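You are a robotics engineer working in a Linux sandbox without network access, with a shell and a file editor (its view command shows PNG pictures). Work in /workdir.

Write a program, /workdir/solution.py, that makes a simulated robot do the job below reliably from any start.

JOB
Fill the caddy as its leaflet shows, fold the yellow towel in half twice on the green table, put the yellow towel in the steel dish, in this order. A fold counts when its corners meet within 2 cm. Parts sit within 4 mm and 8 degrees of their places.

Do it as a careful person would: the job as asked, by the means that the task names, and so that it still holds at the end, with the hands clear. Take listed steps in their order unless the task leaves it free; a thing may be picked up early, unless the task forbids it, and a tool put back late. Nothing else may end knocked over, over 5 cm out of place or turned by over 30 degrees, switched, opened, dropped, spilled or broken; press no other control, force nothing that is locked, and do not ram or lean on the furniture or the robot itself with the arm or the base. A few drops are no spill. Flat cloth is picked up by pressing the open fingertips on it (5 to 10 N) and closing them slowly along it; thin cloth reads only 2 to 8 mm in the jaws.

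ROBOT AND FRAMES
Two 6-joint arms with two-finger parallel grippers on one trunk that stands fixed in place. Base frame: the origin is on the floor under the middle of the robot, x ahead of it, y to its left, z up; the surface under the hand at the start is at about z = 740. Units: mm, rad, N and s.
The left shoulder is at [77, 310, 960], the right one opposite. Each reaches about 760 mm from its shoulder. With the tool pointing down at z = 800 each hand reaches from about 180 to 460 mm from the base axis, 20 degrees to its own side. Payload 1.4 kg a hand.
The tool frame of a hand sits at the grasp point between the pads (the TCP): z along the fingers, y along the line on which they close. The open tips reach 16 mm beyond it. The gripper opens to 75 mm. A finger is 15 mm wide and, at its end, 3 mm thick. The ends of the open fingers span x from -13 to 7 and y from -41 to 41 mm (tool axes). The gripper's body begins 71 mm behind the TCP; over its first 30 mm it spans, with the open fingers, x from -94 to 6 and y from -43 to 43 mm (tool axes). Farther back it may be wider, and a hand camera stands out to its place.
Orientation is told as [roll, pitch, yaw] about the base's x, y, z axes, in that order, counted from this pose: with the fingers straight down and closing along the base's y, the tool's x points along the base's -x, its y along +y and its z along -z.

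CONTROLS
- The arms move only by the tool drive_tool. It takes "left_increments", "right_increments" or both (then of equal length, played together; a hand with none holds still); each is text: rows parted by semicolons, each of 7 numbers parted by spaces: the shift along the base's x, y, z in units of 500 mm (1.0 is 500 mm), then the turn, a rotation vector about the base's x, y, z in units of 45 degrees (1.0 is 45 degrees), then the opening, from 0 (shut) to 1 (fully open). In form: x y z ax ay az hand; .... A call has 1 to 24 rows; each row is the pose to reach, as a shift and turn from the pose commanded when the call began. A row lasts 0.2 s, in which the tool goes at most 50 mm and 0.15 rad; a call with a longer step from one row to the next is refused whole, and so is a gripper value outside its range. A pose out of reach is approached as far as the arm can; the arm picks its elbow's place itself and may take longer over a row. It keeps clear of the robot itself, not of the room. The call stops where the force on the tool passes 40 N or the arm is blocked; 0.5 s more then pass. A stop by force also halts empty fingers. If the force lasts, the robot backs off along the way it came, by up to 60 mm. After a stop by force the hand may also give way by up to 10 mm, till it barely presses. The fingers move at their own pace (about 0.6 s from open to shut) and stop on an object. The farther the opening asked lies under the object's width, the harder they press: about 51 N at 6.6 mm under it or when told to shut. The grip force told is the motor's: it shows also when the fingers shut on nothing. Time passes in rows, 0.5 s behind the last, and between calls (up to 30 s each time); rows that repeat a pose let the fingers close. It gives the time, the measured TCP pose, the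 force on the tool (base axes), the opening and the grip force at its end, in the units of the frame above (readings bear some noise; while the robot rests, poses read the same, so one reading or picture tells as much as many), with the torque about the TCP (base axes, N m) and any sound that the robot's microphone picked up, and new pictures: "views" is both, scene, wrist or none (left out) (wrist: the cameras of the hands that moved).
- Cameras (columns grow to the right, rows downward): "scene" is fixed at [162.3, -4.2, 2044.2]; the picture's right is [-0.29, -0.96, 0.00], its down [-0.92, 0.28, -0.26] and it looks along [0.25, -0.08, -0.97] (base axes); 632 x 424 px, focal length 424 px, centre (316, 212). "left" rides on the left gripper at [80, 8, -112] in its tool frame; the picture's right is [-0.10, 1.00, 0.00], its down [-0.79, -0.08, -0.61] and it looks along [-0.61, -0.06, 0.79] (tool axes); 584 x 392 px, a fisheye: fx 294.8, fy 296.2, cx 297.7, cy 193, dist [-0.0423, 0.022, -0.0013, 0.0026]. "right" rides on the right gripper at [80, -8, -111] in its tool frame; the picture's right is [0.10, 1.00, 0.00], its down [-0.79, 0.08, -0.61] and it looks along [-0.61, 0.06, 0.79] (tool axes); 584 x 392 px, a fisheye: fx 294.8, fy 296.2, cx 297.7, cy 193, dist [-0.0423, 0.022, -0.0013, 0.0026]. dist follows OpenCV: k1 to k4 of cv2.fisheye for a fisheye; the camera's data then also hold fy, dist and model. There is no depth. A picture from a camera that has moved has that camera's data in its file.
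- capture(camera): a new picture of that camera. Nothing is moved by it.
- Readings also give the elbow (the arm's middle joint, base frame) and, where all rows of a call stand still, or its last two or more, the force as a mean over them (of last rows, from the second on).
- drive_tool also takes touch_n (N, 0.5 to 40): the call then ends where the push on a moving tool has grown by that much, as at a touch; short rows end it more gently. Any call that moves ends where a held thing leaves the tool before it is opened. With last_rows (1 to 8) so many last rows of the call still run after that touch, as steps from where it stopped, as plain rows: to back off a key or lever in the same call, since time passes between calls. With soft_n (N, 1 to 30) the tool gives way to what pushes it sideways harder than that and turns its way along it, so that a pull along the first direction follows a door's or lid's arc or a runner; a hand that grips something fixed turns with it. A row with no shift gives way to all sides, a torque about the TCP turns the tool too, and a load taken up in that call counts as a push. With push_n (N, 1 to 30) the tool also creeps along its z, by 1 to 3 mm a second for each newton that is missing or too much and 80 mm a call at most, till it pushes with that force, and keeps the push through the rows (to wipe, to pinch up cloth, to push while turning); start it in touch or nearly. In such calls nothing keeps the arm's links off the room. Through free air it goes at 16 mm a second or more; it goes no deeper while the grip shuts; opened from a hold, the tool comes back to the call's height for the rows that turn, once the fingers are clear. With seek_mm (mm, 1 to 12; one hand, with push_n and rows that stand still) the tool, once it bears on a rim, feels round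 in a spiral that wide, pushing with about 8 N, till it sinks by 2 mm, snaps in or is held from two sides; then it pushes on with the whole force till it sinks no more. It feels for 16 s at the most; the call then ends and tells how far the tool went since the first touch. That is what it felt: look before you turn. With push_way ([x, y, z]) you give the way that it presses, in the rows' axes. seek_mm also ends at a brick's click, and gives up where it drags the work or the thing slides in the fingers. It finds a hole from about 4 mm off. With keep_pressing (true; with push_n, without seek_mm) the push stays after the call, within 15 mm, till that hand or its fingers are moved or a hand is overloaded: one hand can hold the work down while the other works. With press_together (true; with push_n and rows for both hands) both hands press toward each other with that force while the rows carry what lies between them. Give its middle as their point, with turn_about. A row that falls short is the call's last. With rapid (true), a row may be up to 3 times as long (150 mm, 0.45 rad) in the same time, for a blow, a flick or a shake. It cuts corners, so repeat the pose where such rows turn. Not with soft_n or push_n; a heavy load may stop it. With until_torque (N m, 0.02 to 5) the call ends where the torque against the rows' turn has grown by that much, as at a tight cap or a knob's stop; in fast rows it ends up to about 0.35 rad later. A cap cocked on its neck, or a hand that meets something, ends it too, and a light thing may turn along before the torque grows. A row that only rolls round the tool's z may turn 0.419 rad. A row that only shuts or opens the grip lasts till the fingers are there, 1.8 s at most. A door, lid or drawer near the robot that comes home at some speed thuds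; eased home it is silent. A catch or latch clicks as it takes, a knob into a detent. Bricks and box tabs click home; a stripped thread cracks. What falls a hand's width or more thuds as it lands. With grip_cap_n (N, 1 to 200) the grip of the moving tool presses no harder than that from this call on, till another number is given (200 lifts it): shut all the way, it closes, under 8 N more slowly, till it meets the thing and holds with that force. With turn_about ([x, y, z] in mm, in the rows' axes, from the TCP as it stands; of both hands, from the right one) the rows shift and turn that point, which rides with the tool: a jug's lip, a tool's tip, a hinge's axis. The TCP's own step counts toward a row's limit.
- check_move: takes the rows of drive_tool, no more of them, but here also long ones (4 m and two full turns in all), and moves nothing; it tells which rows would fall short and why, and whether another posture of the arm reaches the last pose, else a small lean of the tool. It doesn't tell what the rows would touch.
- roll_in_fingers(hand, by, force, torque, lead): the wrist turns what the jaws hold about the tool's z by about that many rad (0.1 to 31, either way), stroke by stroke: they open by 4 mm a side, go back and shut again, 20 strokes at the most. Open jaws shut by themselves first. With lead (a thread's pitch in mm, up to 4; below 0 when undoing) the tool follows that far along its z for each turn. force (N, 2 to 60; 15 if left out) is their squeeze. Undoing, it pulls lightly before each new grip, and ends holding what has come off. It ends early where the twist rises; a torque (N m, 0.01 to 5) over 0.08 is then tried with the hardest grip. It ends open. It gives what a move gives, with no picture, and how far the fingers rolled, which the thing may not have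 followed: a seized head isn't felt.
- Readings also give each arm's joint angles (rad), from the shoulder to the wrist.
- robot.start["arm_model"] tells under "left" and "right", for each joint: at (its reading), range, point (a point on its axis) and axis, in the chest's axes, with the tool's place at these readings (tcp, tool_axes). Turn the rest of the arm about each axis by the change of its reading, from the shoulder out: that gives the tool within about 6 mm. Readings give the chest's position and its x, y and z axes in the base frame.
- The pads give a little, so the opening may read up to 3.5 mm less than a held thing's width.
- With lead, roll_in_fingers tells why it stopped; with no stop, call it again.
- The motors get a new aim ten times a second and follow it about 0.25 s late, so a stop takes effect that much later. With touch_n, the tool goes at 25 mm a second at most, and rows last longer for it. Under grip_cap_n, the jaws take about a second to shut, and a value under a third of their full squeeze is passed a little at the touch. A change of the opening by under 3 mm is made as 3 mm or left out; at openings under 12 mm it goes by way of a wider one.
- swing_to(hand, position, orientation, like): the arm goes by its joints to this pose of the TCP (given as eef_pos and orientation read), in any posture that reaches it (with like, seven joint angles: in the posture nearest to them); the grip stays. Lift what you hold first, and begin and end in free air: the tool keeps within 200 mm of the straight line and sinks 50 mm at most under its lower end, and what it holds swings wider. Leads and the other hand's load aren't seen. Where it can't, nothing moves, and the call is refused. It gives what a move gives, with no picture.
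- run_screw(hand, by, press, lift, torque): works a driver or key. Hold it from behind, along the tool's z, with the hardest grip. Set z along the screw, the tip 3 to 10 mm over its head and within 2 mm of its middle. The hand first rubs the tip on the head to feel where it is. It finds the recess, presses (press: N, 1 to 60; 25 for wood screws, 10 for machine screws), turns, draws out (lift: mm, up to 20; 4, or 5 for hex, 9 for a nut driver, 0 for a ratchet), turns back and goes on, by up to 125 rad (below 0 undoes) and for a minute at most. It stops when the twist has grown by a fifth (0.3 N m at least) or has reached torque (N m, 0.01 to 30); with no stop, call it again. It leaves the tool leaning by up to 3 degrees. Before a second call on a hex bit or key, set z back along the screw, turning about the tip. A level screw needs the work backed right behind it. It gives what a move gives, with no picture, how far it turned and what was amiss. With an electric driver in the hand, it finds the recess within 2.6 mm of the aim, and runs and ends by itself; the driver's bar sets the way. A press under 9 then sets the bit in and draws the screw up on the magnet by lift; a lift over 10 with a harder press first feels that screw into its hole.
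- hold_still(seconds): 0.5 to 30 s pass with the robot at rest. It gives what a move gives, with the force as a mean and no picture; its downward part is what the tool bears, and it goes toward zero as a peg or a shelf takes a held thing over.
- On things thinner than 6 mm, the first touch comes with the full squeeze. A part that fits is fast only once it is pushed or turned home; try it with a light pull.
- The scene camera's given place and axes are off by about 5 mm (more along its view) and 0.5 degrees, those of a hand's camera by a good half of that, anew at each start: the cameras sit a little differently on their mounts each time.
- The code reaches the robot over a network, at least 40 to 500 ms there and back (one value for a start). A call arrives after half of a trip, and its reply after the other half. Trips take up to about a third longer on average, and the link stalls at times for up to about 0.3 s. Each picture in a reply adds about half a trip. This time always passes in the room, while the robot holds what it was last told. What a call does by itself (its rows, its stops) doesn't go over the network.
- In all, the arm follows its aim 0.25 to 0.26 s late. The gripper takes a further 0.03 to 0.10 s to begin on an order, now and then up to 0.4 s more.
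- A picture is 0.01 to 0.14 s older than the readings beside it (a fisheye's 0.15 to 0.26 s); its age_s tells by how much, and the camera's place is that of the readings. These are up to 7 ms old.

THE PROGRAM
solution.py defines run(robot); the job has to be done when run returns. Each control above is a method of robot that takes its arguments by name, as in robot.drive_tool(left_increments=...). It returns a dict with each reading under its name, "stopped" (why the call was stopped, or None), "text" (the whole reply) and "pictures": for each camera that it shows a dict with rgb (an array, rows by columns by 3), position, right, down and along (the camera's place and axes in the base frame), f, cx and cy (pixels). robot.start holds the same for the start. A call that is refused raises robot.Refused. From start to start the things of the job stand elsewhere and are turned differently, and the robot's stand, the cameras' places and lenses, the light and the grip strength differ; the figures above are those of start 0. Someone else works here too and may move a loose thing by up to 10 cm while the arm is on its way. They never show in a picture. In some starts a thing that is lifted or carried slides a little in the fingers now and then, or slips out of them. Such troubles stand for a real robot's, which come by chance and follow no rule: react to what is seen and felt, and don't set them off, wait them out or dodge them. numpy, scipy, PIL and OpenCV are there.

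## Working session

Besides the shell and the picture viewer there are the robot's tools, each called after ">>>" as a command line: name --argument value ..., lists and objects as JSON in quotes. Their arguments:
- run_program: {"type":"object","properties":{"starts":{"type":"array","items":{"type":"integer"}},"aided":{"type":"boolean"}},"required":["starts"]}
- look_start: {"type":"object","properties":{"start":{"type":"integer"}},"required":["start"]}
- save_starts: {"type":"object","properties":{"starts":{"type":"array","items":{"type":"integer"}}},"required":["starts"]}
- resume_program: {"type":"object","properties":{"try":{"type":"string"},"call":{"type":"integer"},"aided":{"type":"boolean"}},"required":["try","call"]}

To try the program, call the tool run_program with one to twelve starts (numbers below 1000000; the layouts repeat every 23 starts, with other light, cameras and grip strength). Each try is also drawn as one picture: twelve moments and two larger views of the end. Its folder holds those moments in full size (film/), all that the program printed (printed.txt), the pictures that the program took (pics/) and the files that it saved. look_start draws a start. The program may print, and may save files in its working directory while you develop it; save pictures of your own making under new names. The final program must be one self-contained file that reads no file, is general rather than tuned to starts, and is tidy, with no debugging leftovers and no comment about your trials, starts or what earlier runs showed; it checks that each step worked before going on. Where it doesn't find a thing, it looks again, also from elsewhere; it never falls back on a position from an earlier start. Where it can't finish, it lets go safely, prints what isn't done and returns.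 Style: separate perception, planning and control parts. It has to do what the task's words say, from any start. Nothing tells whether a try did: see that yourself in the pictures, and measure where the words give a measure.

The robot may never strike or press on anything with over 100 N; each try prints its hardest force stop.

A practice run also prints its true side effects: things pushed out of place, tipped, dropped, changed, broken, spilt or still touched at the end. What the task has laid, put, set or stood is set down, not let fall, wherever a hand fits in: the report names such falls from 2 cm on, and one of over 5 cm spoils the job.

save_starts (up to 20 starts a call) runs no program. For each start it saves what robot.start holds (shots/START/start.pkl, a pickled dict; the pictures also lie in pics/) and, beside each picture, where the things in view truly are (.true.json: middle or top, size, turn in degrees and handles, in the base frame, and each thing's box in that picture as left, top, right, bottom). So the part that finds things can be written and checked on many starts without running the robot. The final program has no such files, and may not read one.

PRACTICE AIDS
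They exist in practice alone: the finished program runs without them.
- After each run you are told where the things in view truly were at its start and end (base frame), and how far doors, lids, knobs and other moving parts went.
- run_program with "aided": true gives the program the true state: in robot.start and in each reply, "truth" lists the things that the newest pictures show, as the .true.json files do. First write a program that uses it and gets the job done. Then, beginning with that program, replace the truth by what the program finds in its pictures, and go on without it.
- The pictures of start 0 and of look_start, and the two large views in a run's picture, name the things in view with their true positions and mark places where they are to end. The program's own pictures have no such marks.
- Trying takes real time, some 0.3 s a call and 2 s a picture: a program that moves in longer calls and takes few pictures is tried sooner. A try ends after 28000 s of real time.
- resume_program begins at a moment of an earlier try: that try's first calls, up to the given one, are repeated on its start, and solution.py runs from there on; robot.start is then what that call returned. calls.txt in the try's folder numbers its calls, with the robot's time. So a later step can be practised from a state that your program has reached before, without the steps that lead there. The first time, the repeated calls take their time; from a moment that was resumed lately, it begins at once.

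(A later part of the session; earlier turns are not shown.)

```bash
cd /workdir; cat src/a_geom.py
```

```text
import math

import cv2
import numpy as np
from scipy import ndimage, optimize
from scipy.spatial.transform import Rotation

# ======================================================================================
# Geometry
# ======================================================================================
SIDES = ("left", "right")
UP = np.array([0.0, 0.0, 1.0])
FINGERS_DOWN = np.diag([-1.0, 1.0, -1.0])


def unit(v):
    v = np.asarray(v, float)
    return v / max(np.linalg.norm(v), 1e-12)


def wrap(angle):
    return (angle + math.pi) % (2 * math.pi) - math.pi


def skew(v):
    return np.array([[0.0, -v[2], v[1]], [v[2], 0.0, -v[0]], [-v[1], v[0], 0.0]])


def rot(vector):
    """Rotation matrix of a rotation vector."""
    angle = math.sqrt(vector[0] ** 2 + vector[1] ** 2 + vector[2] ** 2)
    if angle < 1e-12:
        return np.eye(3)
    k = skew(np.asarray(vector, float) / angle)
    return np.eye(3) + math.sin(angle) * k + (1 - math.cos(angle)) * (k @ k)


def rotvec(matrix):
    return cv2.Rodrigues(np.ascontiguousarray(matrix))[0].ravel()


def rot_z(angle):
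    return rot((0.0, 0.0, angle))


def heading(angle):
    return np.array([math.cos(angle), math.sin(angle), 0.0])


def bearing(v):
    return math.atan2(v[1], v[0])


def at_height(point, z):
    return np.array([point[0], point[1], z], float)


def hand_axes(yaw, tilt=0.0, lean=0.0):
    """Tool axes: fingers down, camera looking along `yaw`, tips tilted that way and leant to its left."""
    return rot_z(yaw) @ rot((lean, 0.0, 0.0)) @ rot((0.0, -tilt, 0.0)) @ FINGERS_DOWN


class Pose:
    """A rigid placement: position p (mm) and axes R (as columns)."""

    def __init__(self, p, R):
        self.p = np.array(p, float)
        self.R = np.array(R, float)

    def __matmul__(self, other):
        return Pose(self.p + self.R @ other.p, self.R @ other.R)

    def inverse(self):
        return Pose(-self.R.T @ self.p, self.R.T)

    def to_world(self, points):
        return np.asarray(points, float) @ self.R.T + self.p

    def to_local(self, points):
        return (np.asarray(points, float) - self.p) @ self.R

    def shifted(self, shift):
        return Pose(self.p + np.asarray(shift, float), self.R)

    def nudged(self, twist):
        """Shifted by twist[:3] and turned about its own origin by twist[3:], both in world axes."""
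        return Pose(self.p + twist[:3], rot(twist[3:6]) @ self.R)

    def twist_to(self, other):
        return np.concatenate([other.p - self.p, rotvec(other.R @ self.R.T)])

    def toward(self, other, share):
        return self.nudged(self.twist_to(other) * share)


class Kinematics:
    """Forward and inverse kinematics of one arm, built from the robot's own arm model."""

    MOVING = (0, 1, 3, 4, 5, 6)
    SQUARE = np.array([0.0, 0.0, math.pi / 2, math.pi / 2, math.pi / 2, 0.0])

    def __init__(self, model, chest):
        pick = list(self.MOVING)
        self.limits = np.array(model["range"], float)[pick]
        self.zero = np.array(model["at"], float)[pick]
        self.axes = np.array([unit(a) for a in np.array(model["axis"], float)[pick]])
        self.points = np.array(model["point"], float)[pick] + chest
        self.tool = Pose(np.array(model["tcp"]) + chest,
                         Rotation.from_matrix(np.array(model["tool_axes"]).T).as_matrix())
        self.tool, self.points, self.axes = self.chain(self.SQUARE)
        self.axes = np.round(self.axes)
        self.tool.R = FINGERS_DOWN.copy()
        self.zero = self.SQUARE
        self.base = self.points[0]
        self.upper = (self.points[2] - self.points[1])[[0, 2]]
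        self.fore = (self.points[3] - self.points[2])[[0, 2]]
        self.drop = self.points[3][2] - self.points[4][2]
        self.wrist_in_tool = self.tool.to_local(at_height(self.points[5], self.points[4][2]))

    def chain(self, q):
        """The tool's pose, with a point on each joint's axis and that axis."""
        R, p = np.eye(3), np.zeros(3)
        points, axes = [], []
        for axis, point, turn in zip(self.axes, self.points, np.asarray(q) - self.zero):
            points.append(R @ point + p)
            axes.append(R @ axis)
            step = rot(axis * turn)
            p = p + R @ (point - step @ point)
            R = R @ step
        return Pose(R @ self.tool.p + p, R @ self.tool.R), np.array(points), np.array(axes)

    def forward(self, q):
        return self.chain(q)[0]

    def inverse(self, pose):
        """Elbow-up joint angles and their least margin to any limit (negative: out of reach)."""
        wrist = pose.to_world(self.wrist_in_tool)
        azimuth = bearing(wrist - self.base)
        R = rot_z(-azimuth) @ pose.R
        z = R[:, 2]
        side = math.asin(min(1.0, max(-1.0, z[1])))
        pitch = math.atan2(-z[0], -z[2])
        rest = (rot((0.0, pitch, 0.0)) @ rot((side, 0.0, 0.0))).T @ R @ FINGERS_DOWN.T
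        roll = math.atan2(rest[1, 0], rest[0, 0])
        out = math.hypot(*(wrist - self.base)[:2]) - (self.points[1][0] - self.base[0])
        u = out + self.drop * math.sin(pitch)
        v = wrist[2] - self.points[1][2] + self.drop * math.cos(pitch)
        a, b, c = math.hypot(*self.upper), math.hypot(*self.fore), math.hypot(u, v)
        stretch = (a + b - 6.0 - c) / 60.0
        c = min(max(c, abs(a - b) + 1.0), a + b - 1e-6)
        inner = math.acos((a * a + c * c - b * b) / (2 * a * c))
        bend = math.pi - math.acos((a * a + b * b - c * c) / (2 * a * b))
        shoulder = math.atan2(u, v) - inner - math.atan2(*self.upper)
        elbow = bend - (math.atan2(*self.fore) - math.atan2(*self.upper))
        q = self.SQUARE + np.array([azimuth * self.axes[0][2], shoulder, elbow, pitch - shoulder - elbow,
                                    side * self.axes[4][0], roll * self.axes[5][2]])
        return q, min(stretch, float(np.min(q - self.limits[:, 0])), float(np.min(self.limits[:, 1] - q)))

    def margin(self, pose):
        return self.inverse(pose)[1]

    def azimuth(self, point):
        return bearing(np.asarray(point)[:2] - self.base[:2])


class Camera:
    """A pinhole or fisheye camera; the axes of its pose are the picture's right, down and along."""

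    def __init__(self, picture, pose=None):
        self.picture = picture
        axes = np.array([picture["right"], picture["down"], picture["along"]], float).T
        self.pose = pose or Pose(picture["position"], Rotation.from_matrix(axes).as_matrix())
        self.focal = np.array([picture["f"], picture.get("fy", picture["f"])], float)
        self.centre = np.array([picture["cx"], picture["cy"]], float)
        self.dist = np.array(picture["dist"], float) if picture.get("model") == "fisheye" else None
        self.height, self.width = picture["rgb"].shape[:2]

    def at(self, pose):
        return Camera(self.picture, pose)

    def _bend(self, theta):
        t2, k = theta * theta, self.dist
        return theta * (1 + t2 * (k[0] + t2 * (k[1] + t2 * (k[2] + t2 * k[3]))))

    def project_local(self, local):
        if self.dist is None:
            return local[..., :2] / np.maximum(local[..., 2:], 1e-6) * self.focal + self.centre
        across = np.maximum(np.hypot(local[..., 0], local[..., 1]), 1e-9)
        scale = self._bend(np.minimum(np.arctan2(across, local[..., 2]), 1.6)) / across
        return local[..., :2] * scale[..., None] * self.focal + self.centre

    def project(self, points):
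        return self.project_local(self.pose.to_local(points))

    def local_rays(self, pixels):
        flat = (np.asarray(pixels, float) - self.centre) / self.focal
        size = np.maximum(np.linalg.norm(flat, axis=-1), 1e-9)
        if self.dist is None:
            theta = np.arctan(size)
        else:
            table = np.linspace(0.0, 1.6, 800)
            theta = np.interp(size, self._bend(table), table)
        return np.concatenate([flat * (np.sin(theta) / size)[..., None], np.cos(theta)[..., None]], axis=-1)

    def rays(self, pixels):
        return self.local_rays(pixels) @ self.pose.R.T

    def on_plane(self, pixels, z):
        rays = self.rays(pixels)
        reach = (z - self.pose.p[2]) / np.minimum(rays[..., 2], -1e-3)
        return self.pose.p + rays * reach[..., None]
```

```bash
cd /workdir; cat src/b_calib.py
```

```text
from a_geom import *  # build: drop

# ======================================================================================
# Perception: pictures and edges
# ======================================================================================
TABLE_Z = 740.0
TABLE_RGB = np.array([103.0, 130.0, 112.0])
LENS_RADIUS = 305.0

# A finger in its tool frame: thickness along the edge that faces the camera, and the far edge.
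FINGER_Z = np.array([14.0, 8.0, 0.0, -8.0, -16.0, -24.0, -32.0, -40.0, -48.0, -56.0, -68.0])
FINGER_THICK = np.array([1.8, 2.8, 4.1, 5.2, 7.0, 10.2, 13.3, 16.4, 19.5, 23.0, 25.0])
FINGER_FAR_Z = np.array([16.0, 10.0, 0.0, -10.0, -20.0, -30.0, -42.0, -56.0, -68.0])
FINGER_FAR_X = np.array([-6.0, -10.8, -19.0, -25.2, -31.6, -37.7, -60.0, -98.0, -100.0])
FINGER_TIP = 16.0


def finger_thickness(z):
    return np.interp(-np.asarray(z, float), -FINGER_Z, FINGER_THICK)


def finger_far_edge(z):
    return np.interp(-np.asarray(z, float), -FINGER_FAR_Z, FINGER_FAR_X)


def sample(image, pixels):
    """Bilinear samples of a float image; NaN outside it."""
    shape = pixels.shape[:-1]
    flat = np.asarray(pixels, np.float32).reshape(-1, 2)
    count = len(flat)
    grid = np.zeros((count // 1024 + 1, 1024, 2), np.float32)
    grid.reshape(-1, 2)[:count] = flat
    values = cv2.remap(image, grid, None, cv2.INTER_LINEAR, borderValue=(np.nan,) * 4)
    return values.reshape((-1,) + image.shape[2:])[:count].reshape(shape + image.shape[2:])


def greenness(rgb):
    return rgb[..., 1] - 0.5 * (rgb[..., 0] + rgb[..., 2])


def is_table(rgb):
    r, g, b = rgb[..., 0], rgb[..., 1], rgb[..., 2]
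    return (g > 1.09 * r) & (g > 1.02 * b) & (g < 1.55 * r) & (g < 1.42 * b) & (g > 45)


def balanced(rgb):
    """The picture with exposure and colour cast evened out against the green table."""
    rgb = rgb.astype(np.float32)
    soft = cv2.blur(rgb, (5, 5))[::3, ::3]
    r, g, b = soft[..., 0], soft[..., 1], soft[..., 2]
    table = (g > 1.1 * r) & (g > 0.95 * b) & (g < 1.6 * r) & (g > 30)
    if table.sum() < 150:
        return rgb
    return rgb * (TABLE_RGB / np.median(soft[table], axis=0)).astype(np.float32)


class Curve:
    """Points along an outline, with its direction and the way out of the thing at each."""

    def __init__(self, points, along, outward):
        self.points = np.asarray(points, float)
        self.along = np.broadcast_to(np.asarray(along, float), self.points.shape)
        self.outward = np.broadcast_to(np.asarray(outward, float), self.points.shape)

    @staticmethod
    def join(curves):
        return Curve(*(np.vstack([getattr(c, name) for c in curves]) for name in ("points", "along", "outward")))

    @staticmethod
    def line(start, end, outward, spacing):
        count = max(2, int(np.linalg.norm(np.subtract(end, start)) / spacing))
        return Curve(np.linspace(start, end, count), unit(np.subtract(end, start)), outward)

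    @staticmethod
    def circle(centre, radius, count, sign=1.0):
        angles = np.linspace(0, 2 * math.pi, count, endpoint=False)
        spokes = np.stack([np.cos(angles), np.sin(angles), 0 * angles], axis=1)
        return Curve(np.asarray(centre) + radius * spokes, np.cross(UP, spokes), sign * spokes)

    def placed(self, pose):
        return Curve(pose.to_world(self.points), self.along @ pose.R.T, self.outward @ pose.R.T)

    def in_picture(self, camera):
        """Pixels of the points, and the picture's unit normals that lead out of the thing."""
        pixels = camera.project(self.points)
        along = camera.project(self.points + 0.3 * self.along) - pixels
        normals = np.stack([along[:, 1], -along[:, 0]], axis=1)
        normals /= np.linalg.norm(normals, axis=1, keepdims=True) + 1e-9
        side = np.sum((camera.project(self.points + 0.3 * self.outward) - pixels) * normals, axis=1)
        return pixels, normals * np.where(side < 0, -1.0, 1.0)[:, None]


def profiles(image, pixels, normals, offsets):
    """The image across an outline, smoothed a little along it."""
    along = np.stack([-normals[:, 1], normals[:, 0]], axis=1)
    line = pixels[:, None] + normals[:, None] * offsets[:, None]
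    return sum(sample(image, line + along[:, None] * k) for k in (-1, 0, 1)) / 3


def peak_offsets(strength, offsets, least, choice=None):
    """Sub-pixel place of the highest peak in each row, and whether it is a sound one."""
    known = np.isfinite(strength)
    strength = np.where(known, strength, 0.0)
    rows = np.arange(len(strength))
    best = np.clip((strength if choice is None else np.nan_to_num(choice)).argmax(axis=1), 2, len(offsets) - 3)
    best += np.stack([strength[rows, best + k] for k in (-1, 0, 1)]).argmax(axis=0) - 1
    before, top, after = (strength[rows, best + k] for k in (-1, 0, 1))
    sound = (top > least) & (top >= before) & (top >= after) & known[rows, best - 1] & known[rows, best + 1]
    shift = 0.5 * (before - after) / np.minimum(before - 2 * top + after, -1e-6)
    return offsets[best] + np.clip(shift, -1, 1) * (offsets[1] - offsets[0]), sound


def falling_edges(image, pixels, normals, reach, least, inside_over=None):
    """Where the image falls most steeply on the way out across an outline."""
    offsets = np.arange(-reach - 2.0, reach + 2.01, 0.5)
    values = profiles(image, pixels, normals, offsets)
    fall = values[:, :-4] - values[:, 4:]
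    choice = None if inside_over is None else fall * np.exp(-np.maximum(inside_over - values[:, :-4], 0) / 30)
    shift, sound = peak_offsets(fall, offsets[2:-2], least, choice)
    return pixels + normals * shift[:, None], sound & (np.isfinite(fall).mean(axis=1) > 0.7)


def robust_fit(residuals, start, information, steps, spread, dilution=1.0, rounds=3):
    """Gauss-Newton with Cauchy weights and a zero-mean prior; gives the state and its covariance."""
    state = np.array(start, float)
    base = residuals(state)
    slopes = np.stack([(residuals(state + step) - base) / step.sum() for step in np.diag(steps)], axis=1)
    origin, errors = state.copy(), base
    for _ in range(rounds):
        weights = 1.0 / (1.0 + (errors / spread) ** 2) ** 1.5 / (spread * dilution) ** 2
        total = slopes.T @ (slopes * weights[:, None]) + information
        state = state - np.linalg.solve(total, slopes.T @ (weights * errors) + information @ state)
        errors = base + slopes @ (state - origin)
    return state, np.linalg.inv(total), errors


def finger_outline(width):
    """Both fingers' outlines as the hand's own camera sees them, in the tool frame."""
    curves = []
    for sign in (1.0, -1.0):
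        z = np.arange(13.0, -47.0, -1.5)
        slope = finger_thickness(z - 0.5) - finger_thickness(z + 0.5)
        points = np.stack([7.0 + (16.0 - z) / 40, sign * (width / 2 + finger_thickness(z)), z], axis=1)
        curves.append(Curve(points, np.stack([0 * z, sign * slope, 0 * z - 1], axis=1), (0, sign, 0)))
        curves.append(Curve([(7.0, sign * (width / 2 + t), 13.5) for t in (0.9, 1.2, 1.5)], (0, 1, 0), UP))
        if width > 30:
            z = np.arange(9.0, -29.0, -1.5)
            points = np.stack([finger_far_edge(z), 0 * z + sign * width / 2, z], axis=1)
            curves.append(Curve(points, (-0.7, 0, -1), (0, -sign, 0)))
    return Curve.join(curves)


def hand_shadow(camera, width):
    """Pixels that the hand itself covers, or that lie outside the lens; `camera` is in the tool frame."""
    mask = np.zeros((camera.height, camera.width), np.uint8)
    solids = [[(x, y, z) for x in (-94, -40, 7) for y in np.linspace(-50, 50, 7) for z in (-70, -90, -140)],
              [(x, y, z) for x in (-40, 7) for y in np.linspace(-48, 48, 7) for z in (-56, -70)]]
    for sign in (1.0, -1.0):
        for levels in ((16.0, 8.0, 0.0, -10.0), (-10.0, -25.0, -42.0, -56.0, -68.0)):
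            solids.append([(x, sign * (width / 2 + t), z) for z in levels
                           for x, t in ((7.5, 0.0), (7.5, finger_thickness(z)), (finger_far_edge(z), 0.0))])
    for solid in solids:
        pixels = np.round(camera.project(np.array(solid, float))).astype(np.int32)
        cv2.fillConvexPoly(mask, cv2.convexHull(pixels), 1)
    rows, columns = np.ogrid[:camera.height, :camera.width]
    outside = np.hypot(columns - camera.centre[0], rows - camera.centre[1]) > LENS_RADIUS
    return (cv2.dilate(mask, np.ones((5, 5), np.uint8)) > 0) | outside


class View:
    """A hand camera's picture (NaN where the hand hides the scene) and where it was taken from."""

    def __init__(self, side, picture, tool_read, q, width):
        self.side, self.tool_read, self.q, self.width = side, tool_read, q, width
        self.camera = Camera(picture)
        self.whole = balanced(picture["rgb"])
        self.rgb = self.whole
        self.tool = tool_read
        self.slack = Pose(np.zeros(3), np.eye(3))

    def mask_hand(self, mount):
        self.rgb = self.whole.copy()
        self.rgb[hand_shadow(self.camera.at(mount), self.width)] = np.nan

    def colours(self, points):
        return sample(self.rgb, self.camera.project(points))


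def measure_mount(views, nominal):
    """The camera's true place on the hand, from the fingers' outlines in its pictures."""
    spread = np.array([3.0, 3.0, 3.0, 0.004, 0.004, 0.004])
    state = np.zeros(6)
    for reach in (14.0, 8.0, 4.0, 2.5, 2.0):
        found = []
        for view in views:
            outline = finger_outline(view.width)
            pixels, normals = outline.in_picture(view.camera.at(nominal.nudged(state)))
            edges, sound = falling_edges(-view.whole[..., 1], pixels, normals, reach, 15.0, inside_over=-75.0)
            found.append((outline.points[sound], edges[sound], normals[sound]))
        points, edges, normals = (np.vstack(part) for part in zip(*found))

        def residuals(twist):
            return np.sum((views[0].camera.at(nominal.nudged(twist)).project(points) - edges) * normals, axis=1)

        state = robust_fit(residuals, state, np.diag(spread ** -2), spread / 100, max(0.3, reach / 4), 2.0)[0]
    return nominal.nudged(state)


# ======================================================================================
# Perception: the caddy and the table, and the arms' errors measured against them
# ======================================================================================
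CADDY_HALF = np.array([110.0, 56.0])
CADDY_TOP = TABLE_Z + 24.0
CADDY_HOLES = {"bowl": (-66.0, -12.0, 24.25), "brush": (-4.0, 20.0, 16.25), "flask": (44.0, 18.0, 18.75),
               "wax": (-4.0, -30.0, 11.75), "oil": (41.0, -34.0, 12.25), "talc": (87.0, -16.0, 14.55)}


class Grid:
    """A level raster over the table: rows run along the frame's x, columns along its y."""

    def __init__(self, low, high, cell, frame=None):
        self.low, self.cell = np.array(low, float), float(cell)
        self.frame = frame or Pose(np.zeros(3), np.eye(3))
        self.shape = tuple(int(n) + 1 for n in (np.array(high, float) - self.low) / cell)

    def points(self, z):
        cells = np.stack(np.indices(self.shape), axis=-1)
        return self.place(cells, z)

    def place(self, cells, z):
        flat = self.low + np.asarray(cells, float) * self.cell
        points = self.frame.to_world(np.concatenate([flat, np.zeros(flat.shape[:-1] + (1,))], axis=-1))
        points[..., 2] = z
        return points

    def cells(self, points):
        return (self.frame.to_local(points)[..., :2] - self.low) / self.cell

    def lookup(self, values, points, outside=0.0):
        cells = np.moveaxis(self.cells(points), -1, 0)
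        return ndimage.map_coordinates(np.asarray(values, np.float32), cells, order=1, cval=outside)


def caddy_outline(empty):
    curves = [Curve.circle((x, y, 0.0), r, 32, -1.0) for name, (x, y, r) in CADDY_HOLES.items() if name in empty]
    hx, hy = CADDY_HALF
    for sign in (1.0, -1.0):
        curves.append(Curve.line((5 - hx, sign * hy, 0), (hx - 5, sign * hy, 0), (0, sign, 0), 4.5))
        curves.append(Curve.line((sign * hx, 5 - hy, 0), (sign * hx, hy - 5, 0), (sign, 0, 0), 4.5))
    return Curve.join(curves)


def caddy_pose(state):
    return Pose((state[0], state[1], CADDY_TOP), rot_z(state[2]))


def search_caddy(view, grid, yaws, empty):
    """Best match of the caddy's top within the grid: its score (0 to 1) and (x, y, yaw)."""
    rgb = view.colours(grid.points(CADDY_TOP))
    r, g, b = rgb[..., 0], rgb[..., 1], rgb[..., 2]
    wood = (r > 1.17 * g) & (r > 1.35 * b) & (r > 95)
    layers = [np.where(np.isfinite(r), np.where(wood, 1.0, -1.0), 0.0).astype(np.float32),
              is_table(rgb).astype(np.float32)]
    half = int(140 / grid.cell)
    offsets = np.stack(np.indices((2 * half + 1,) * 2), axis=-1) * grid.cell - half * grid.cell
    best = (-1.0, None)
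    for yaw in yaws:
        local = offsets @ rot_z(yaw)[:2, :2]
        beyond = np.max(np.abs(local) - CADDY_HALF, axis=-1)
        top = np.where(beyond < 0, 0.35, 0.0)
        for name, (x, y, radius) in CADDY_HOLES.items():
            gap = np.hypot(local[..., 0] - x, local[..., 1] - y) - radius
            top[(gap < 5) & (beyond < 0)] = 1.0 if name in empty else 0.0
            top[gap < 0] = -1.0 if name in empty else 0.0
        ring = np.where((beyond > 0) & (beyond < 14), 0.8, 0.0)
        score = sum(cv2.filter2D(layer, -1, kernel.astype(np.float32), borderType=cv2.BORDER_CONSTANT)
                    for layer, kernel in zip(layers, (top - 0.5 * ring, ring - np.maximum(top, 0))))
        score /= np.abs(top).sum() + 1.5 * ring.sum()
        cell = np.unravel_index(score.argmax(), score.shape)
        if score[cell] > best[0]:
            best = (float(score[cell]), np.array([*grid.place(cell, 0.0)[:2], yaw]))
    return best


def table_outline(state):
    """The table's four edges; the state is its yaw and how far out each edge lies along its normal."""
    curves = []
    for k in range(4):
        out, along = heading(state[0] + k * math.pi / 2), heading(state[0] + (k + 1) * math.pi / 2)
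        foot = out * state[1 + k] + UP * TABLE_Z
        first, last = -state[1 + (k + 3) % 4] + 25, state[1 + (k + 1) % 4] - 25
        curves.append(Curve(foot + np.linspace(first, last, 100 - 40 * (k % 2))[:, None] * along, along, out))
    return Curve.join(curves)


def search_table(views):
    """A first guess at the table's state from the green that the views show."""
    grid = Grid((-100, -1100), (1300, 900), 8.0)
    green = sum(is_table(view.colours(grid.points(TABLE_Z))).astype(int) for view in views)
    green = cv2.morphologyEx((green > 0).astype(np.uint8), cv2.MORPH_OPEN, np.ones((3, 3), np.uint8))
    labels, count = ndimage.label(green)
    if count == 0:
        return None
    points = grid.place(np.argwhere(labels == np.bincount(labels.ravel())[1:].argmax() + 1), 0.0)
    yaw = math.radians(cv2.minAreaRect(points[:, :2].astype(np.float32))[2])
    yaw = wrap(4 * yaw) / 4
    return np.array([yaw] + [np.percentile(points @ heading(yaw + k * math.pi / 2), 99.3) for k in range(4)])


class ArmErrors:
    """How a hand's true pose differs from its readings: joint zeros, sag, the base's and the hand's seat."""

    SPREAD = np.array([0.015, 0.015, 0.015, 0.025, 0.03, 0.025] + [0.002, 0.004, 0.008, 0.015]
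                      + [5.0, 3.0, 3.0, 0.005, 0.012] + [1.5, 1.5, 1.5, 0.005, 0.005, 0.015])
    TYPICAL = np.array([0.0, 0.008, 0.008, -0.025, 0.0, 0.0] + [0.0] * 4 + [-4.0, 0, 0, 0, -0.02] + [0.0] * 6)
    SIZE = len(SPREAD)
    PLAY = math.radians(0.1)

    def __init__(self, kinematics):
        self.kinematics = kinematics

    def loads(self, q):
        """Rough gravity torques (N m) on the four joints that sag."""
        tool, points, axes = self.kinematics.chain(q)
        masses = ((1, (points[1] + points[2]) / 2, 1.0), (2, (points[2] + points[3]) / 2, 0.9),
                  (3, points[3], 0.4), (4, (points[3] + points[5]) / 2, 0.4), (5, tool.to_world((-35, 0, -100)), 0.7))
        return np.array([sum(-0.0098 * mass * ((centre - points[j])[1] * axes[j][0] - (centre - points[j])[0] * axes[j][1])
                             for link, centre, mass in masses if link >= j) for j in range(1, 5)]), tool

    def true_tool(self, read, q, state):
        loads, nominal = self.loads(q)
        bent = q + state[:6]
        bent[1:5] += state[6:10] * loads
        base = Pose(self.kinematics.base, np.eye(3))
        seat = base.nudged(np.array([*state[10:15], 0.0])) @ base.inverse()
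        return seat @ self.kinematics.forward(bent) @ nominal.inverse() @ read @ Pose(state[15:18], rot(state[18:21]))

    def slopes(self, q, point):
        """Twist of the hand about `point` for each unit of the state."""
        tool, points, axes = self.kinematics.chain(q)
        joints = np.vstack([np.cross(axes, point - points).T, axes.T])
        eye, none = np.eye(3), np.zeros((3, 3))
        base_turn = np.vstack([np.cross(eye, point - self.kinematics.base).T, eye])[:, :2]
        hand_turn = np.vstack([np.cross(tool.R.T, point - tool.p).T, tool.R])
        return np.hstack([joints, joints[:, 1:5] * self.loads(q)[0], np.vstack([eye, none]), base_turn,
                          np.vstack([tool.R, none]), hand_turn])


class Calibration:
    """A Kalman filter over both arms' errors, the table's edges and the caddy's pose."""

    TABLE = slice(2 * ArmErrors.SIZE, 2 * ArmErrors.SIZE + 5)
    CADDY = slice(2 * ArmErrors.SIZE + 5, 2 * ArmErrors.SIZE + 8)
    STEPS = np.array([0.01] * 3 + [1e-4] * 4 + [0.01] * 6 + [1e-4])

    def __init__(self, kinematics):
        self.errors = {side: ArmErrors(kinematics[side]) for side in SIDES}
        self.slices = {side: slice(k * ArmErrors.SIZE, (k + 1) * ArmErrors.SIZE) for k, side in enumerate(SIDES)}
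        self.state = np.concatenate([ArmErrors.TYPICAL, ArmErrors.TYPICAL, np.zeros(8)])
        self.covariance = np.diag(np.concatenate([ArmErrors.SPREAD, ArmErrors.SPREAD, np.ones(8)]) ** 2)
        self.mounts = {}
        self.has_table = self.has_caddy = False

    @property
    def caddy(self):
        return caddy_pose(self.state[self.CADDY])

    @property
    def table(self):
        return self.state[self.TABLE]

    def inside_table(self, points):
        """How far inside the table's edges the points lie."""
        return np.min([self.table[1 + k] - np.asarray(points) @ heading(self.table[0] + k * math.pi / 2)
                       for k in range(4)], axis=0)

    def _restart(self, part, values, spread):
        self.state[part] = values
        self.covariance[part, :] = self.covariance[:, part] = 0.0
        self.covariance[part, part] = np.diag(np.square(spread))

    def set_table(self, values):
        self._restart(self.TABLE, values, (0.04, 40.0, 40.0, 40.0, 40.0))
        self.has_table = True

    def set_caddy(self, values):
        self._restart(self.CADDY, values, (25.0, 25.0, 0.1))
        self.has_caddy = True

    def loosen_caddy(self, distance):
        self.covariance[self.CADDY, self.CADDY] += np.diag(np.square((distance, distance, distance / 100)))

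    def true_tool(self, side, read, q):
        return self.errors[side].true_tool(read, q, self.state[self.slices[side]])

    def reading_for(self, side, wanted):
        """The pose that the arm must read for its hand truly to be at `wanted`."""
        read = wanted
        for _ in range(2):
            true = self.true_tool(side, read, self.errors[side].kinematics.inverse(read)[0])
            read = wanted @ true.inverse() @ read
        return read

    def place(self, view):
        """Give the view the pose that the arm's model predicts."""
        view.tool = self.true_tool(view.side, view.tool_read, view.q)
        view.camera = view.camera.at(view.tool @ self.mounts[view.side])
        view.slack = Pose(np.zeros(3), np.eye(3))

    def _prior(self, view):
        slopes = self.errors[view.side].slopes(view.q, view.camera.pose.p)
        link = np.zeros((14, len(self.state)))
        link[:6, self.slices[view.side]] = slopes
        link[6:, self.TABLE.start:] = np.eye(8)
        prior = link @ self.covariance @ link.T
        prior[:6, :6] += slopes[:, :6] @ slopes[:, :6].T * ArmErrors.PLAY ** 2 + np.diag([0.1] * 3 + [1e-7] * 3)
        return link, prior

    def _scene(self, view, local, outline):
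        camera = view.camera.at(view.camera.pose.nudged(local[:6]))
        caddy = outline.placed(caddy_pose(self.state[self.CADDY] + local[11:]))
        return camera, Curve.join([caddy, table_outline(self.table + local[6:11])])

    def _match(self, view, prior, guess, outline, hidden, with_caddy):
        """Fit the outlines to the picture: the local state, its covariance, and the caddy's seen and matched points."""
        count = len(outline.points)
        red, green = np.ascontiguousarray(view.rgb[..., 0]), greenness(view.rgb)
        local, covariance, information = guess, prior, np.linalg.inv(prior)
        seen = matched = 0
        for caddy_reach, table_reach, spread in ((7, 0, 2.0), (4, 30, 1.5), (3, 14, 1.0), (2, 5, 0.5), (2, 2, 0.3)):
            camera, curve = self._scene(view, local, outline)
            pixels, normals = curve.in_picture(camera)
            sight = curve.points - camera.pose.p
            distance = np.linalg.norm(sight, axis=1)
            usable = np.isfinite(sample(red, pixels)) & ~hidden(camera.pose.p, curve.points)
            usable &= (-sight[:, 2] > 0.25 * distance) & (distance < 750)
            usable[:count] &= with_caddy
            usable[count:] &= (np.sum(sight * curve.outward, axis=1)[count:] > 3.0) & self.has_table & (table_reach > 0)
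            on_caddy = falling_edges(red, pixels[:count], normals[:count], caddy_reach, 14.0)
            on_table = falling_edges(green, pixels[count:], normals[count:], max(table_reach, 2), 8.0)
            edges, sound = (np.concatenate(pair) for pair in zip(on_caddy, on_table))
            sound[count:] &= is_table(sample(view.rgb, edges[count:] - 3 * normals[count:]))
            sound[count:] &= sample(green, edges[count:] + 3 * normals[count:]) < 7
            sound &= usable
            if sound.sum() < 8:
                continue
            widths = np.where(np.arange(len(sound)) < count, spread, 1.5 * spread + table_reach / 6)[sound]

            def residuals(state):
                camera, curve = self._scene(view, state, outline)
                return np.sum((camera.project(curve.points[sound]) - edges[sound]) * normals[sound], axis=1)

            local, covariance, errors = robust_fit(residuals, local, information, self.STEPS, widths, 2.5, 4)
            seen, matched = usable[:count].sum(), np.sum(np.abs(errors[:sound[:count].sum()]) < 0.7)
        return local, covariance, seen, matched

    def absorb(self, view, empty, hidden):
        """Refine the view's pose and learn from it. Tells whether the caddy was seen (None: not in view)."""
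        self.place(view)
        outline = caddy_outline(empty)
        guess, found = np.zeros(14), None
        link, prior = self._prior(view)
        points = self.caddy.to_world(outline.points)
        in_view = np.isfinite(view.colours(points)[:, 0]) & ~hidden(view.camera.pose.p, points)
        sight = self.caddy.p - view.camera.pose.p
        if self.has_caddy and in_view.sum() >= 50 and -sight[2] > 0.3 * np.linalg.norm(sight):
            shift = np.hstack([np.eye(3), -skew(sight)])[:2] @ np.eye(14)[:6] - np.eye(14)[11:13]
            doubt = math.sqrt(np.trace(shift @ prior @ shift.T))
            if doubt > 2.5:
                reach = min(3.5 * doubt, 60.0) + 140
                grid = Grid(self.caddy.p[:2] - reach, self.caddy.p[:2] + reach, 2.0)
                turns = np.linspace(-1, 1, 7) * 2 * math.sqrt(prior[5, 5] + prior[13, 13])
                place = search_caddy(view, grid, self.state[self.CADDY][2] + turns, empty)[1]
                shift = np.vstack([shift, np.eye(14)[5] - np.eye(14)[13]])
                miss = self.state[self.CADDY] - place
                guess = prior @ shift.T @ np.linalg.solve(shift @ prior @ shift.T + np.diag((1.0, 1.0, 4e-4)), miss)
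            local, covariance, seen, matched = self._match(view, prior, guess, outline, hidden, True)
            found = matched >= max(30, 0.5 * seen) and local @ np.linalg.solve(prior, local) < 60
        if not found:
            local, covariance, _, _ = self._match(view, prior, np.zeros(14), outline, hidden, False)
            if local @ np.linalg.solve(prior, local) > 40:
                return found
        refined = view.camera.pose.nudged(local[:6])
        gain = self.covariance @ link.T @ np.linalg.inv(prior)
        self.state += gain @ local
        self.covariance -= gain @ (prior - covariance) @ gain.T
        self.place(view)
        view.slack = view.camera.pose @ refined.inverse()
        view.camera = view.camera.at(refined)
        view.tool = refined @ self.mounts[view.side].inverse()
        return found
```

```bash
cd /workdir; cat src/dev.py src/m0.py w/off.py w/pics.py w/mont.py solution.py
```

```text
"""Development-only helpers (recording)."""
import pickle, cv2, numpy as np, time
class Recorder:
    def __init__(self, robot):
        self._r = robot; self.Refused = robot.Refused; self.start = robot.start; self.n = 0
        self.f = open('log.pkl', 'wb'); self._save('start', {}, robot.start); self.last = robot.start; self.truth = {}
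        self._truth(robot.start)
    def _truth(self, r):
        t = r.get('truth')
        if t:
            for th in (t['things'] if isinstance(t, dict) else t):
                self.truth[th['name']] = dict(th, call=self.n)
    def _save(self, name, kw, r):
        r = dict(r); r['pictures'] = {c: dict(p, rgb=cv2.imencode('.png', p['rgb'])[1]) for c, p in r.get('pictures', {}).items()}
        pickle.dump((self.n, name, kw, r), self.f); self.f.flush()
    def __getattr__(self, name):
        fn = getattr(self._r, name)
        def call(**kw):
            self.n += 1
            r = fn(**kw); self._save(name, kw, r); self._truth(r); self.last = r
            return r
        return call
def load(path, decode=True):
    out = []
    with open(path, 'rb') as f:
        while True:
            try: n, name, kw, r = pickle.load(f)
            except (EOFError, pickle.UnpicklingError): break
            if decode:
                for p in r['pictures'].values(): p['rgb'] = cv2.imdecode(p['rgb'], 1)
            out.append((n, name, kw, r))
    return out
from a_geom import *
class Arm:
    def __init__(self, side, start):
        self.side=side; self.kin=Kinematics(start['arm_model'][side],np.array(start['chest position']))
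        self.read(start); self.aim=self.pose; self.opening=1.0
    def read(self,r):
        s=self.side
        self.pose=Pose(r[s+'_eef_pos'],Rotation.from_euler('xyz',r[s+'_orientation']).as_matrix()@FINGERS_DOWN)
        self.q=np.array(r[s+'_joint angles'])[list(Kinematics.MOVING)]
        self.force=np.array(r[s+'_wrist_force']); self.width=r[s+'_grip_width']
class Motion:
    def __init__(self,robot):
        self.robot=robot; self.arms={s:Arm(s,robot.start) for s in SIDES}
    def take(self,r):
        for a in self.arms.values(): a.read(r)
        return r
    def drive(self,paths,openings=None,**opt):
        openings=openings or {}
        n=max(len(p) for p in paths.values())
        views=opt.pop('views','none')
        for k in range(0,n,24):
            kw={}
            for s,p in paths.items():
                a=self.arms[s]; rows=[]
                for i in range(k,min(n,k+24)):
                    P=p[min(i,len(p)-1)]; t=a.aim.twist_to(P)
                    g=openings.get(s,a.opening); g=g[min(i,len(g)-1)] if hasattr(g,'__len__') else g
                    rows.append(' '.join(f'{v:.5f}' for v in list(t[:3]/500)+list(t[3:]/(math.pi/4))+[g]))
                kw[s+'_increments']='; '.join(rows); a.aim=P; a.opening=g
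            r=self.take(self.robot.drive_tool(views=views if k+24>=n else 'none',**kw,**opt))
            if r['stopped'] or 'out of reach' in r['text']:
                print('STOP',r['stopped'],[l for l in r['text'].split('\n') if 'reach' in l])
                for s in paths: self.arms[s].aim=self.arms[s].pose
                break
        return r
    def line(self,a,b,step=40,turn=0.12):
        t=a.twist_to(b); n=max(1,math.ceil(max(np.linalg.norm(t[:3])/step,np.linalg.norm(t[3:])/turn)))
        return [a.toward(b,(i+1)/n) for i in range(n)]
    def go(self,goals,step=40,turn=0.12,rest=0,**opt):
        paths={}
        for s,g in goals.items():
            cur=self.arms[s].aim; p=[]
            for w in (g if isinstance(g,list) else [g]):
                p+=self.line(cur,w,step,turn); cur=w
            paths[s]=p+[cur]*rest
        return self.drive(paths,**opt)
"""offline helpers"""
import sys,pickle,time,json; sys.path.insert(0,'/workdir/src'); sys.path.insert(0,'/workdir/w')
from b_calib import *; import dev; from mont import mont
np.set_printoptions(precision=2,suppress=True,linewidth=170)
def tool(r,s): return Pose(r[s+'_eef_pos'],Rotation.from_euler('xyz',r[s+'_orientation']).as_matrix()@FINGERS_DOWN)
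def mkview(r,s):
    return View(s,r['pictures'][s],tool(r,s),np.array(r[s+'_joint angles'])[list(Kinematics.MOVING)],r[s+'_grip_width'])
def nohide(a,b): return np.zeros(len(b),bool)
def calibrate(run,verbose=True,upto=999):
    L=dev.load(f'/workdir/runs/{run}/log.pkl'); st=L[0][3]; T={}
    for l in L:
        for t in l[3].get('truth',[]): T.setdefault(t['name'],t)
    cal=Calibration({s:Kinematics(st['arm_model'][s],np.array(st['chest position'])) for s in SIDES}); V={}
    for s in SIDES:
        v=mkview(st,s); cal.mounts[s]=measure_mount([v],v.tool_read.inverse()@v.camera.pose); v.mask_hand(cal.mounts[s]); cal.place(v); V[0,s]=v
    cal.set_table(search_table(list(V.values())))
    best=max((search_caddy(v,Grid((50,-500),(700,700),4.),np.arange(0,6.28,.1),CADDY_HOLES) for v in V.values()),key=lambda b:b[0]); cal.set_caddy(best[1])
    if verbose: print(cal.table,best)
    for n,name,kw,r in L[:upto]:
        for s in SIDES:
            if s not in r['pictures'] or 't' not in r: continue
            v=mkview(r,s); v.mask_hand(cal.mounts[s]); cal.place(v); p0=v.tool; t0=time.time(); f=cal.absorb(v,CADDY_HOLES,nohide); V[n,s]=v
            if verbose: print(n,s,f,'innov',p0.twist_to(v.tool)*[1,1,1,57,57,57],'cad',cal.state[cal.CADDY]*[1,1,57.3],'tab',cal.table*[57.3,1,1,1,1],'%.2fs'%(time.time()-t0))
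    return cal,V,T,L
if __name__=='__main__':
    cal,V,T,L=calibrate(sys.argv[1]); print(T['wooden caddy'],T['green table'])
import sys,glob; sys.path.insert(0,'/workdir/src'); sys.path.insert(0,'/workdir/w')
import dev,cv2; from mont import mont
# usage: pics.py run[,run..] from to [cols] [scale] [cams]
runs=sys.argv[1].split(','); a,b=int(sys.argv[2]),int(sys.argv[3]); cols=int(sys.argv[4]) if len(sys.argv)>4 else 4; sc=float(sys.argv[5]) if len(sys.argv)>5 else .75
cams=sys.argv[6] if len(sys.argv)>6 else 'slr'
ims=[];lab=[]
for run in runs:
  for n,name,kw,r in dev.load(f'/workdir/runs/{run}/log.pkl',False):
    if a<=n<=b:
        for c,p in r['pictures'].items():
            if c[0] in cams: ims.append(cv2.imdecode(p['rgb'],1)[...,::-1].copy()); lab.append(f'{run[-7:]} {n}{c[0]}')
mont(ims,cols,'/workdir/w/a.png',scale=sc,labels=lab); print(len(ims))
import sys,cv2,numpy as np
def mont(files,cols,out,scale=1.0,labels=None):
    ims=[cv2.imread(f) if isinstance(f,str) else f for f in files]
    h=max(i.shape[0] for i in ims); w=max(i.shape[1] for i in ims)
    rows=(len(ims)+cols-1)//cols
    M=np.zeros((rows*h,cols*w,3),np.uint8)
    for k,i in enumerate(ims):
        i=i.copy()
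        if labels: cv2.putText(i,str(labels[k]),(5,18),0,0.55,(0,0,255),2)
        M[k//cols*h:k//cols*h+i.shape[0],k%cols*w:k%cols*w+i.shape[1]]=i
    if scale!=1: M=cv2.resize(M,None,fx=scale,fy=scale,interpolation=cv2.INTER_AREA if scale<1 else cv2.INTER_CUBIC)
    cv2.imwrite(out,M)
import sys; sys.path.insert(0,'/workdir/src')
from m0 import *
import dev, time
def run(robot):
    robot=dev.Recorder(robot); M=Motion(robot)
    T=robot.truth; cad=np.array(T['wooden caddy']['centre'])
    L,R=M.arms['left'],M.arms['right']
    dish=np.array(T['steel dish'].get('top',T['steel dish'].get('centre')))
    M.go({'left':Pose([cad[0]+40,cad[1]+60,930],hand_axes(-0.2,0.0)),'right':Pose([dish[0]+170,dish[1]+150,860],hand_axes(0,0.1))},rest=2,views='wrist')
    for op in (0.75,0.5,0.25,0.0,1.0):
        M.drive({'right':[R.aim]*3},openings={'right':op},views='wrist')
    M.go({'left':Pose([cad[0]+60,cad[1]+130,900],hand_axes(-0.9,0.1))},rest=2,views='wrist')
    M.go({'left':Pose([cad[0]+70,cad[1]+10,900],hand_axes(0.5,0.1))},rest=2,views='wrist')
    mount=np.array([80,8,-111.])
    for name in ['lather bowl','bowl lid','soap cake','wax stick','talc shaker','lather brush','beard oil','aftershave flask']:
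        c=np.array(T[name]['centre']); az=L.kin.azimuth(c)
        for dist,zc,tilt in [(125,880,0.55),(150,860,0.85)]:
            for yaw in (az,az-0.4,az+0.4,az-0.8,az+0.8,az-1.2):
                Rr=hand_axes(yaw,tilt); cam=at_height(c-heading(yaw)*dist,zc+(25 if tilt<.6 else 0)); P=Pose(cam-Rr@mount,Rr)
                if cam[0]>175 and L.kin.margin(P)>0.05:
                    M.go({'left':P},rest=2,views='wrist'); print(name,robot.n,end='; '); break
    M.go({'left':Pose([400,90,960],hand_axes(0,0.0)),'right':Pose([400,-200,1000],hand_axes(math.pi/2,0.0,0.9)@np.eye(3))} if 0 else {'left':Pose([400,60,940],hand_axes(0,0.0))})
    for P in [Pose([330,-110,1000],hand_axes(1.2,1.0)),Pose([370,-90,1020],hand_axes(1.4,0.8))]:
        print(R.kin.margin(P))
    M.go({'right':Pose([370,-90,1050],hand_axes(1.3,1.0))},rest=2,views='wrist')
    for yaw,op in ((0,1),(-1.57,1),(-1.57,0),(1.0,1)):
        M.go({'left':Pose([420,90,930],hand_axes(yaw,0.0)),'right':R.aim},openings={'left':op},rest=3,views='wrist')
```

```bash
cd /workdir; python3 w/pics.py 006_start7 9 24 4 0.8 l; python3 w/off.py 006_start7 | cut -c1-200 | tail -30
```

```text
16
5 right None innov [-0.04 -0.02 -0.21  0.    0.03  0.01] cad [304.92  31.47 270.34] tab [  11.45  750.59  312.02 -208.11  904.99] 0.02s
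6 right None innov [ 0.01 -0.05 -0.05 -0.01  0.01  0.01] cad [304.92  31.46 270.35] tab [  11.43  750.57  312.18 -208.1   904.7 ] 0.02s
7 left True innov [ 0.13 -2.75 -0.5   0.16  0.05 -0.12] cad [306.24  31.47 270.34] tab [  11.38  751.81  312.78 -209.72  904.54] 0.07s
8 left True innov [-0.8  -2.42 -0.44 -0.3  -0.22  0.17] cad [306.15  31.75 270.47] tab [  11.43  751.72  312.92 -209.56  904.23] 0.06s
9 left True innov [-2.55 -0.12 -1.96  0.26  0.53 -0.31] cad [305.92  32.36 270.23] tab [  11.35  751.3   313.7  -209.75  903.06] 0.06s
10 left True innov [-0.22  0.25 -0.55  0.02  0.03  0.04] cad [305.85  32.41 270.22] tab [  11.34  751.32  313.73 -209.72  902.91] 0.03s
11 left None innov [-0.01  0.02 -0.01  0.    0.    0.  ] cad [305.85  32.42 270.22] tab [  11.34  751.37  313.78 -209.72  902.83] 0.02s
12 left None innov [-0.03  0.01 -0.04  0.    0.01  0.  ] cad [305.86  32.42 270.22] tab [  11.33  751.42  313.82 -209.72  902.76] 0.01s
13 left None innov [-0.01 -0.02  0.01  0.   -0.   -0.01] cad [305.84  32.41 270.22] tab [  11.35  751.37  313.67 -209.71  902.99] 0.02s
14 left None innov [ 0.05 -0.01  0.08 -0.01 -0.01  0.  ] cad [305.85  32.42 270.22] tab [  11.34  751.31  313.72 -209.72  902.88] 0.01s
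15 left None innov [-0.08  0.   -0.09  0.01  0.02 -0.  ] cad [305.82  32.41 270.21] tab [  11.35  751.47  313.65 -209.7   903.07] 0.01s
16 left None innov [ 0. -0.  0.  0.  0.  0.] cad [305.82  32.41 270.21] tab [  11.35  751.47  313.65 -209.7   903.07] 0.01s
17 left None innov [-0.01  0.   -0.01  0.    0.   -0.  ] cad [305.81  32.41 270.21] tab [  11.35  751.47  313.62 -209.69  903.13] 0.01s
18 left None innov [ 0. -0.  0.  0.  0.  0.] cad [305.81  32.41 270.21] tab [  11.35  751.47  313.62 -209.69  903.13] 0.01s
19 left True innov [-0.89 -0.39 -0.81  0.07  0.15 -0.08] cad [305.84  32.32 270.24] tab [  11.35  751.4   313.66 -209.68  903.09] 0.02s
20 left True innov [ 0.25  0.59 -0.42  0.07  0.    0.07] cad [305.89  32.36 270.22] tab [  11.31  751.89  313.95 -209.74  902.82] 0.02s
21 left None innov [0. 0. 0. 0. 0. 0.] cad [305.89  32.36 270.22] tab [  11.31  751.89  313.95 -209.74  902.82] 0.01s
22 left None innov [ 0.05 -0.02  0.1  -0.   -0.01 -0.  ] cad [305.89  32.36 270.21] tab [  11.31  751.83  313.91 -209.75  902.84] 0.01s
23 left None innov [-0.05 -0.05 -0.07  0.    0.01 -0.01] cad [305.84  32.36 270.2 ] tab [  11.34  751.91  313.69 -209.72  903.26] 0.01s
24 left None innov [ 0.    0.01  0.   -0.   -0.    0.  ] cad [305.85  32.36 270.21] tab [  11.33  751.9   313.74 -209.73  903.17] 0.02s
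26 right None innov [-0.41 -0.22 -0.56 -0.06  0.1   0.  ] cad [305.62  32.31 270.18] tab [  11.29  751.88  313.99 -209.51  902.71] 0.02s
27 left True innov [-0.18 -0.79  0.49 -0.1  -0.08 -0.06] cad [305.57  32.34 270.19] tab [  11.29  751.92  314.02 -209.46  902.57] 0.02s
27 right None innov [ 0.07  0.03  0.01 -0.01 -0.03  0.02] cad [305.61  32.36 270.2 ] tab [  11.26  751.97  314.29 -209.48  902.07] 0.02s
28 left True innov [ 0.5  -0.07 -0.39  0.01  0.03  0.07] cad [305.59  32.57 270.19] tab [  11.26  751.79  314.47 -209.61  901.8 ] 0.03s
28 right None innov [ 0.11  0.04  0.05 -0.   -0.04  0.02] cad [305.64  32.59 270.2 ] tab [  11.24  751.83  314.74 -209.64  901.31] 0.02s
29 left True innov [-0.   -0.08 -0.26 -0.05  0.08  0.03] cad [305.66  32.6  270.18] tab [  11.23  751.65  314.71 -209.57  901.25] 0.03s
29 right None innov [-0.01 -0.   -0.12 -0.01 -0.    0.01] cad [305.67  32.62 270.19] tab [  11.2   751.69  314.98 -209.56  900.71] 0.02s
31 left True innov [ 0.24 -0.97  0.15 -0.11 -0.13 -0.05] cad [305.65  32.66 270.2 ] tab [  11.21  751.61  314.89 -209.54  900.71] 0.02s
31 right None innov [ 0.1   0.06  0.09  0.   -0.05  0.02] cad [305.7   32.69 270.21] tab [  11.19  751.65  315.15 -209.57  900.23] 0.02s
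{'name': 'wooden caddy', 'centre': [307.0, 35.0, 752.0], 'size': [220.0, 112.0, 24.0], 'yaw': -90.0, 'tilt': 0, 'foot_top_z': [740.0, 764.0]} {'name': 'green table', 'top': [560.0, -200.0, 740.0], 'si
```

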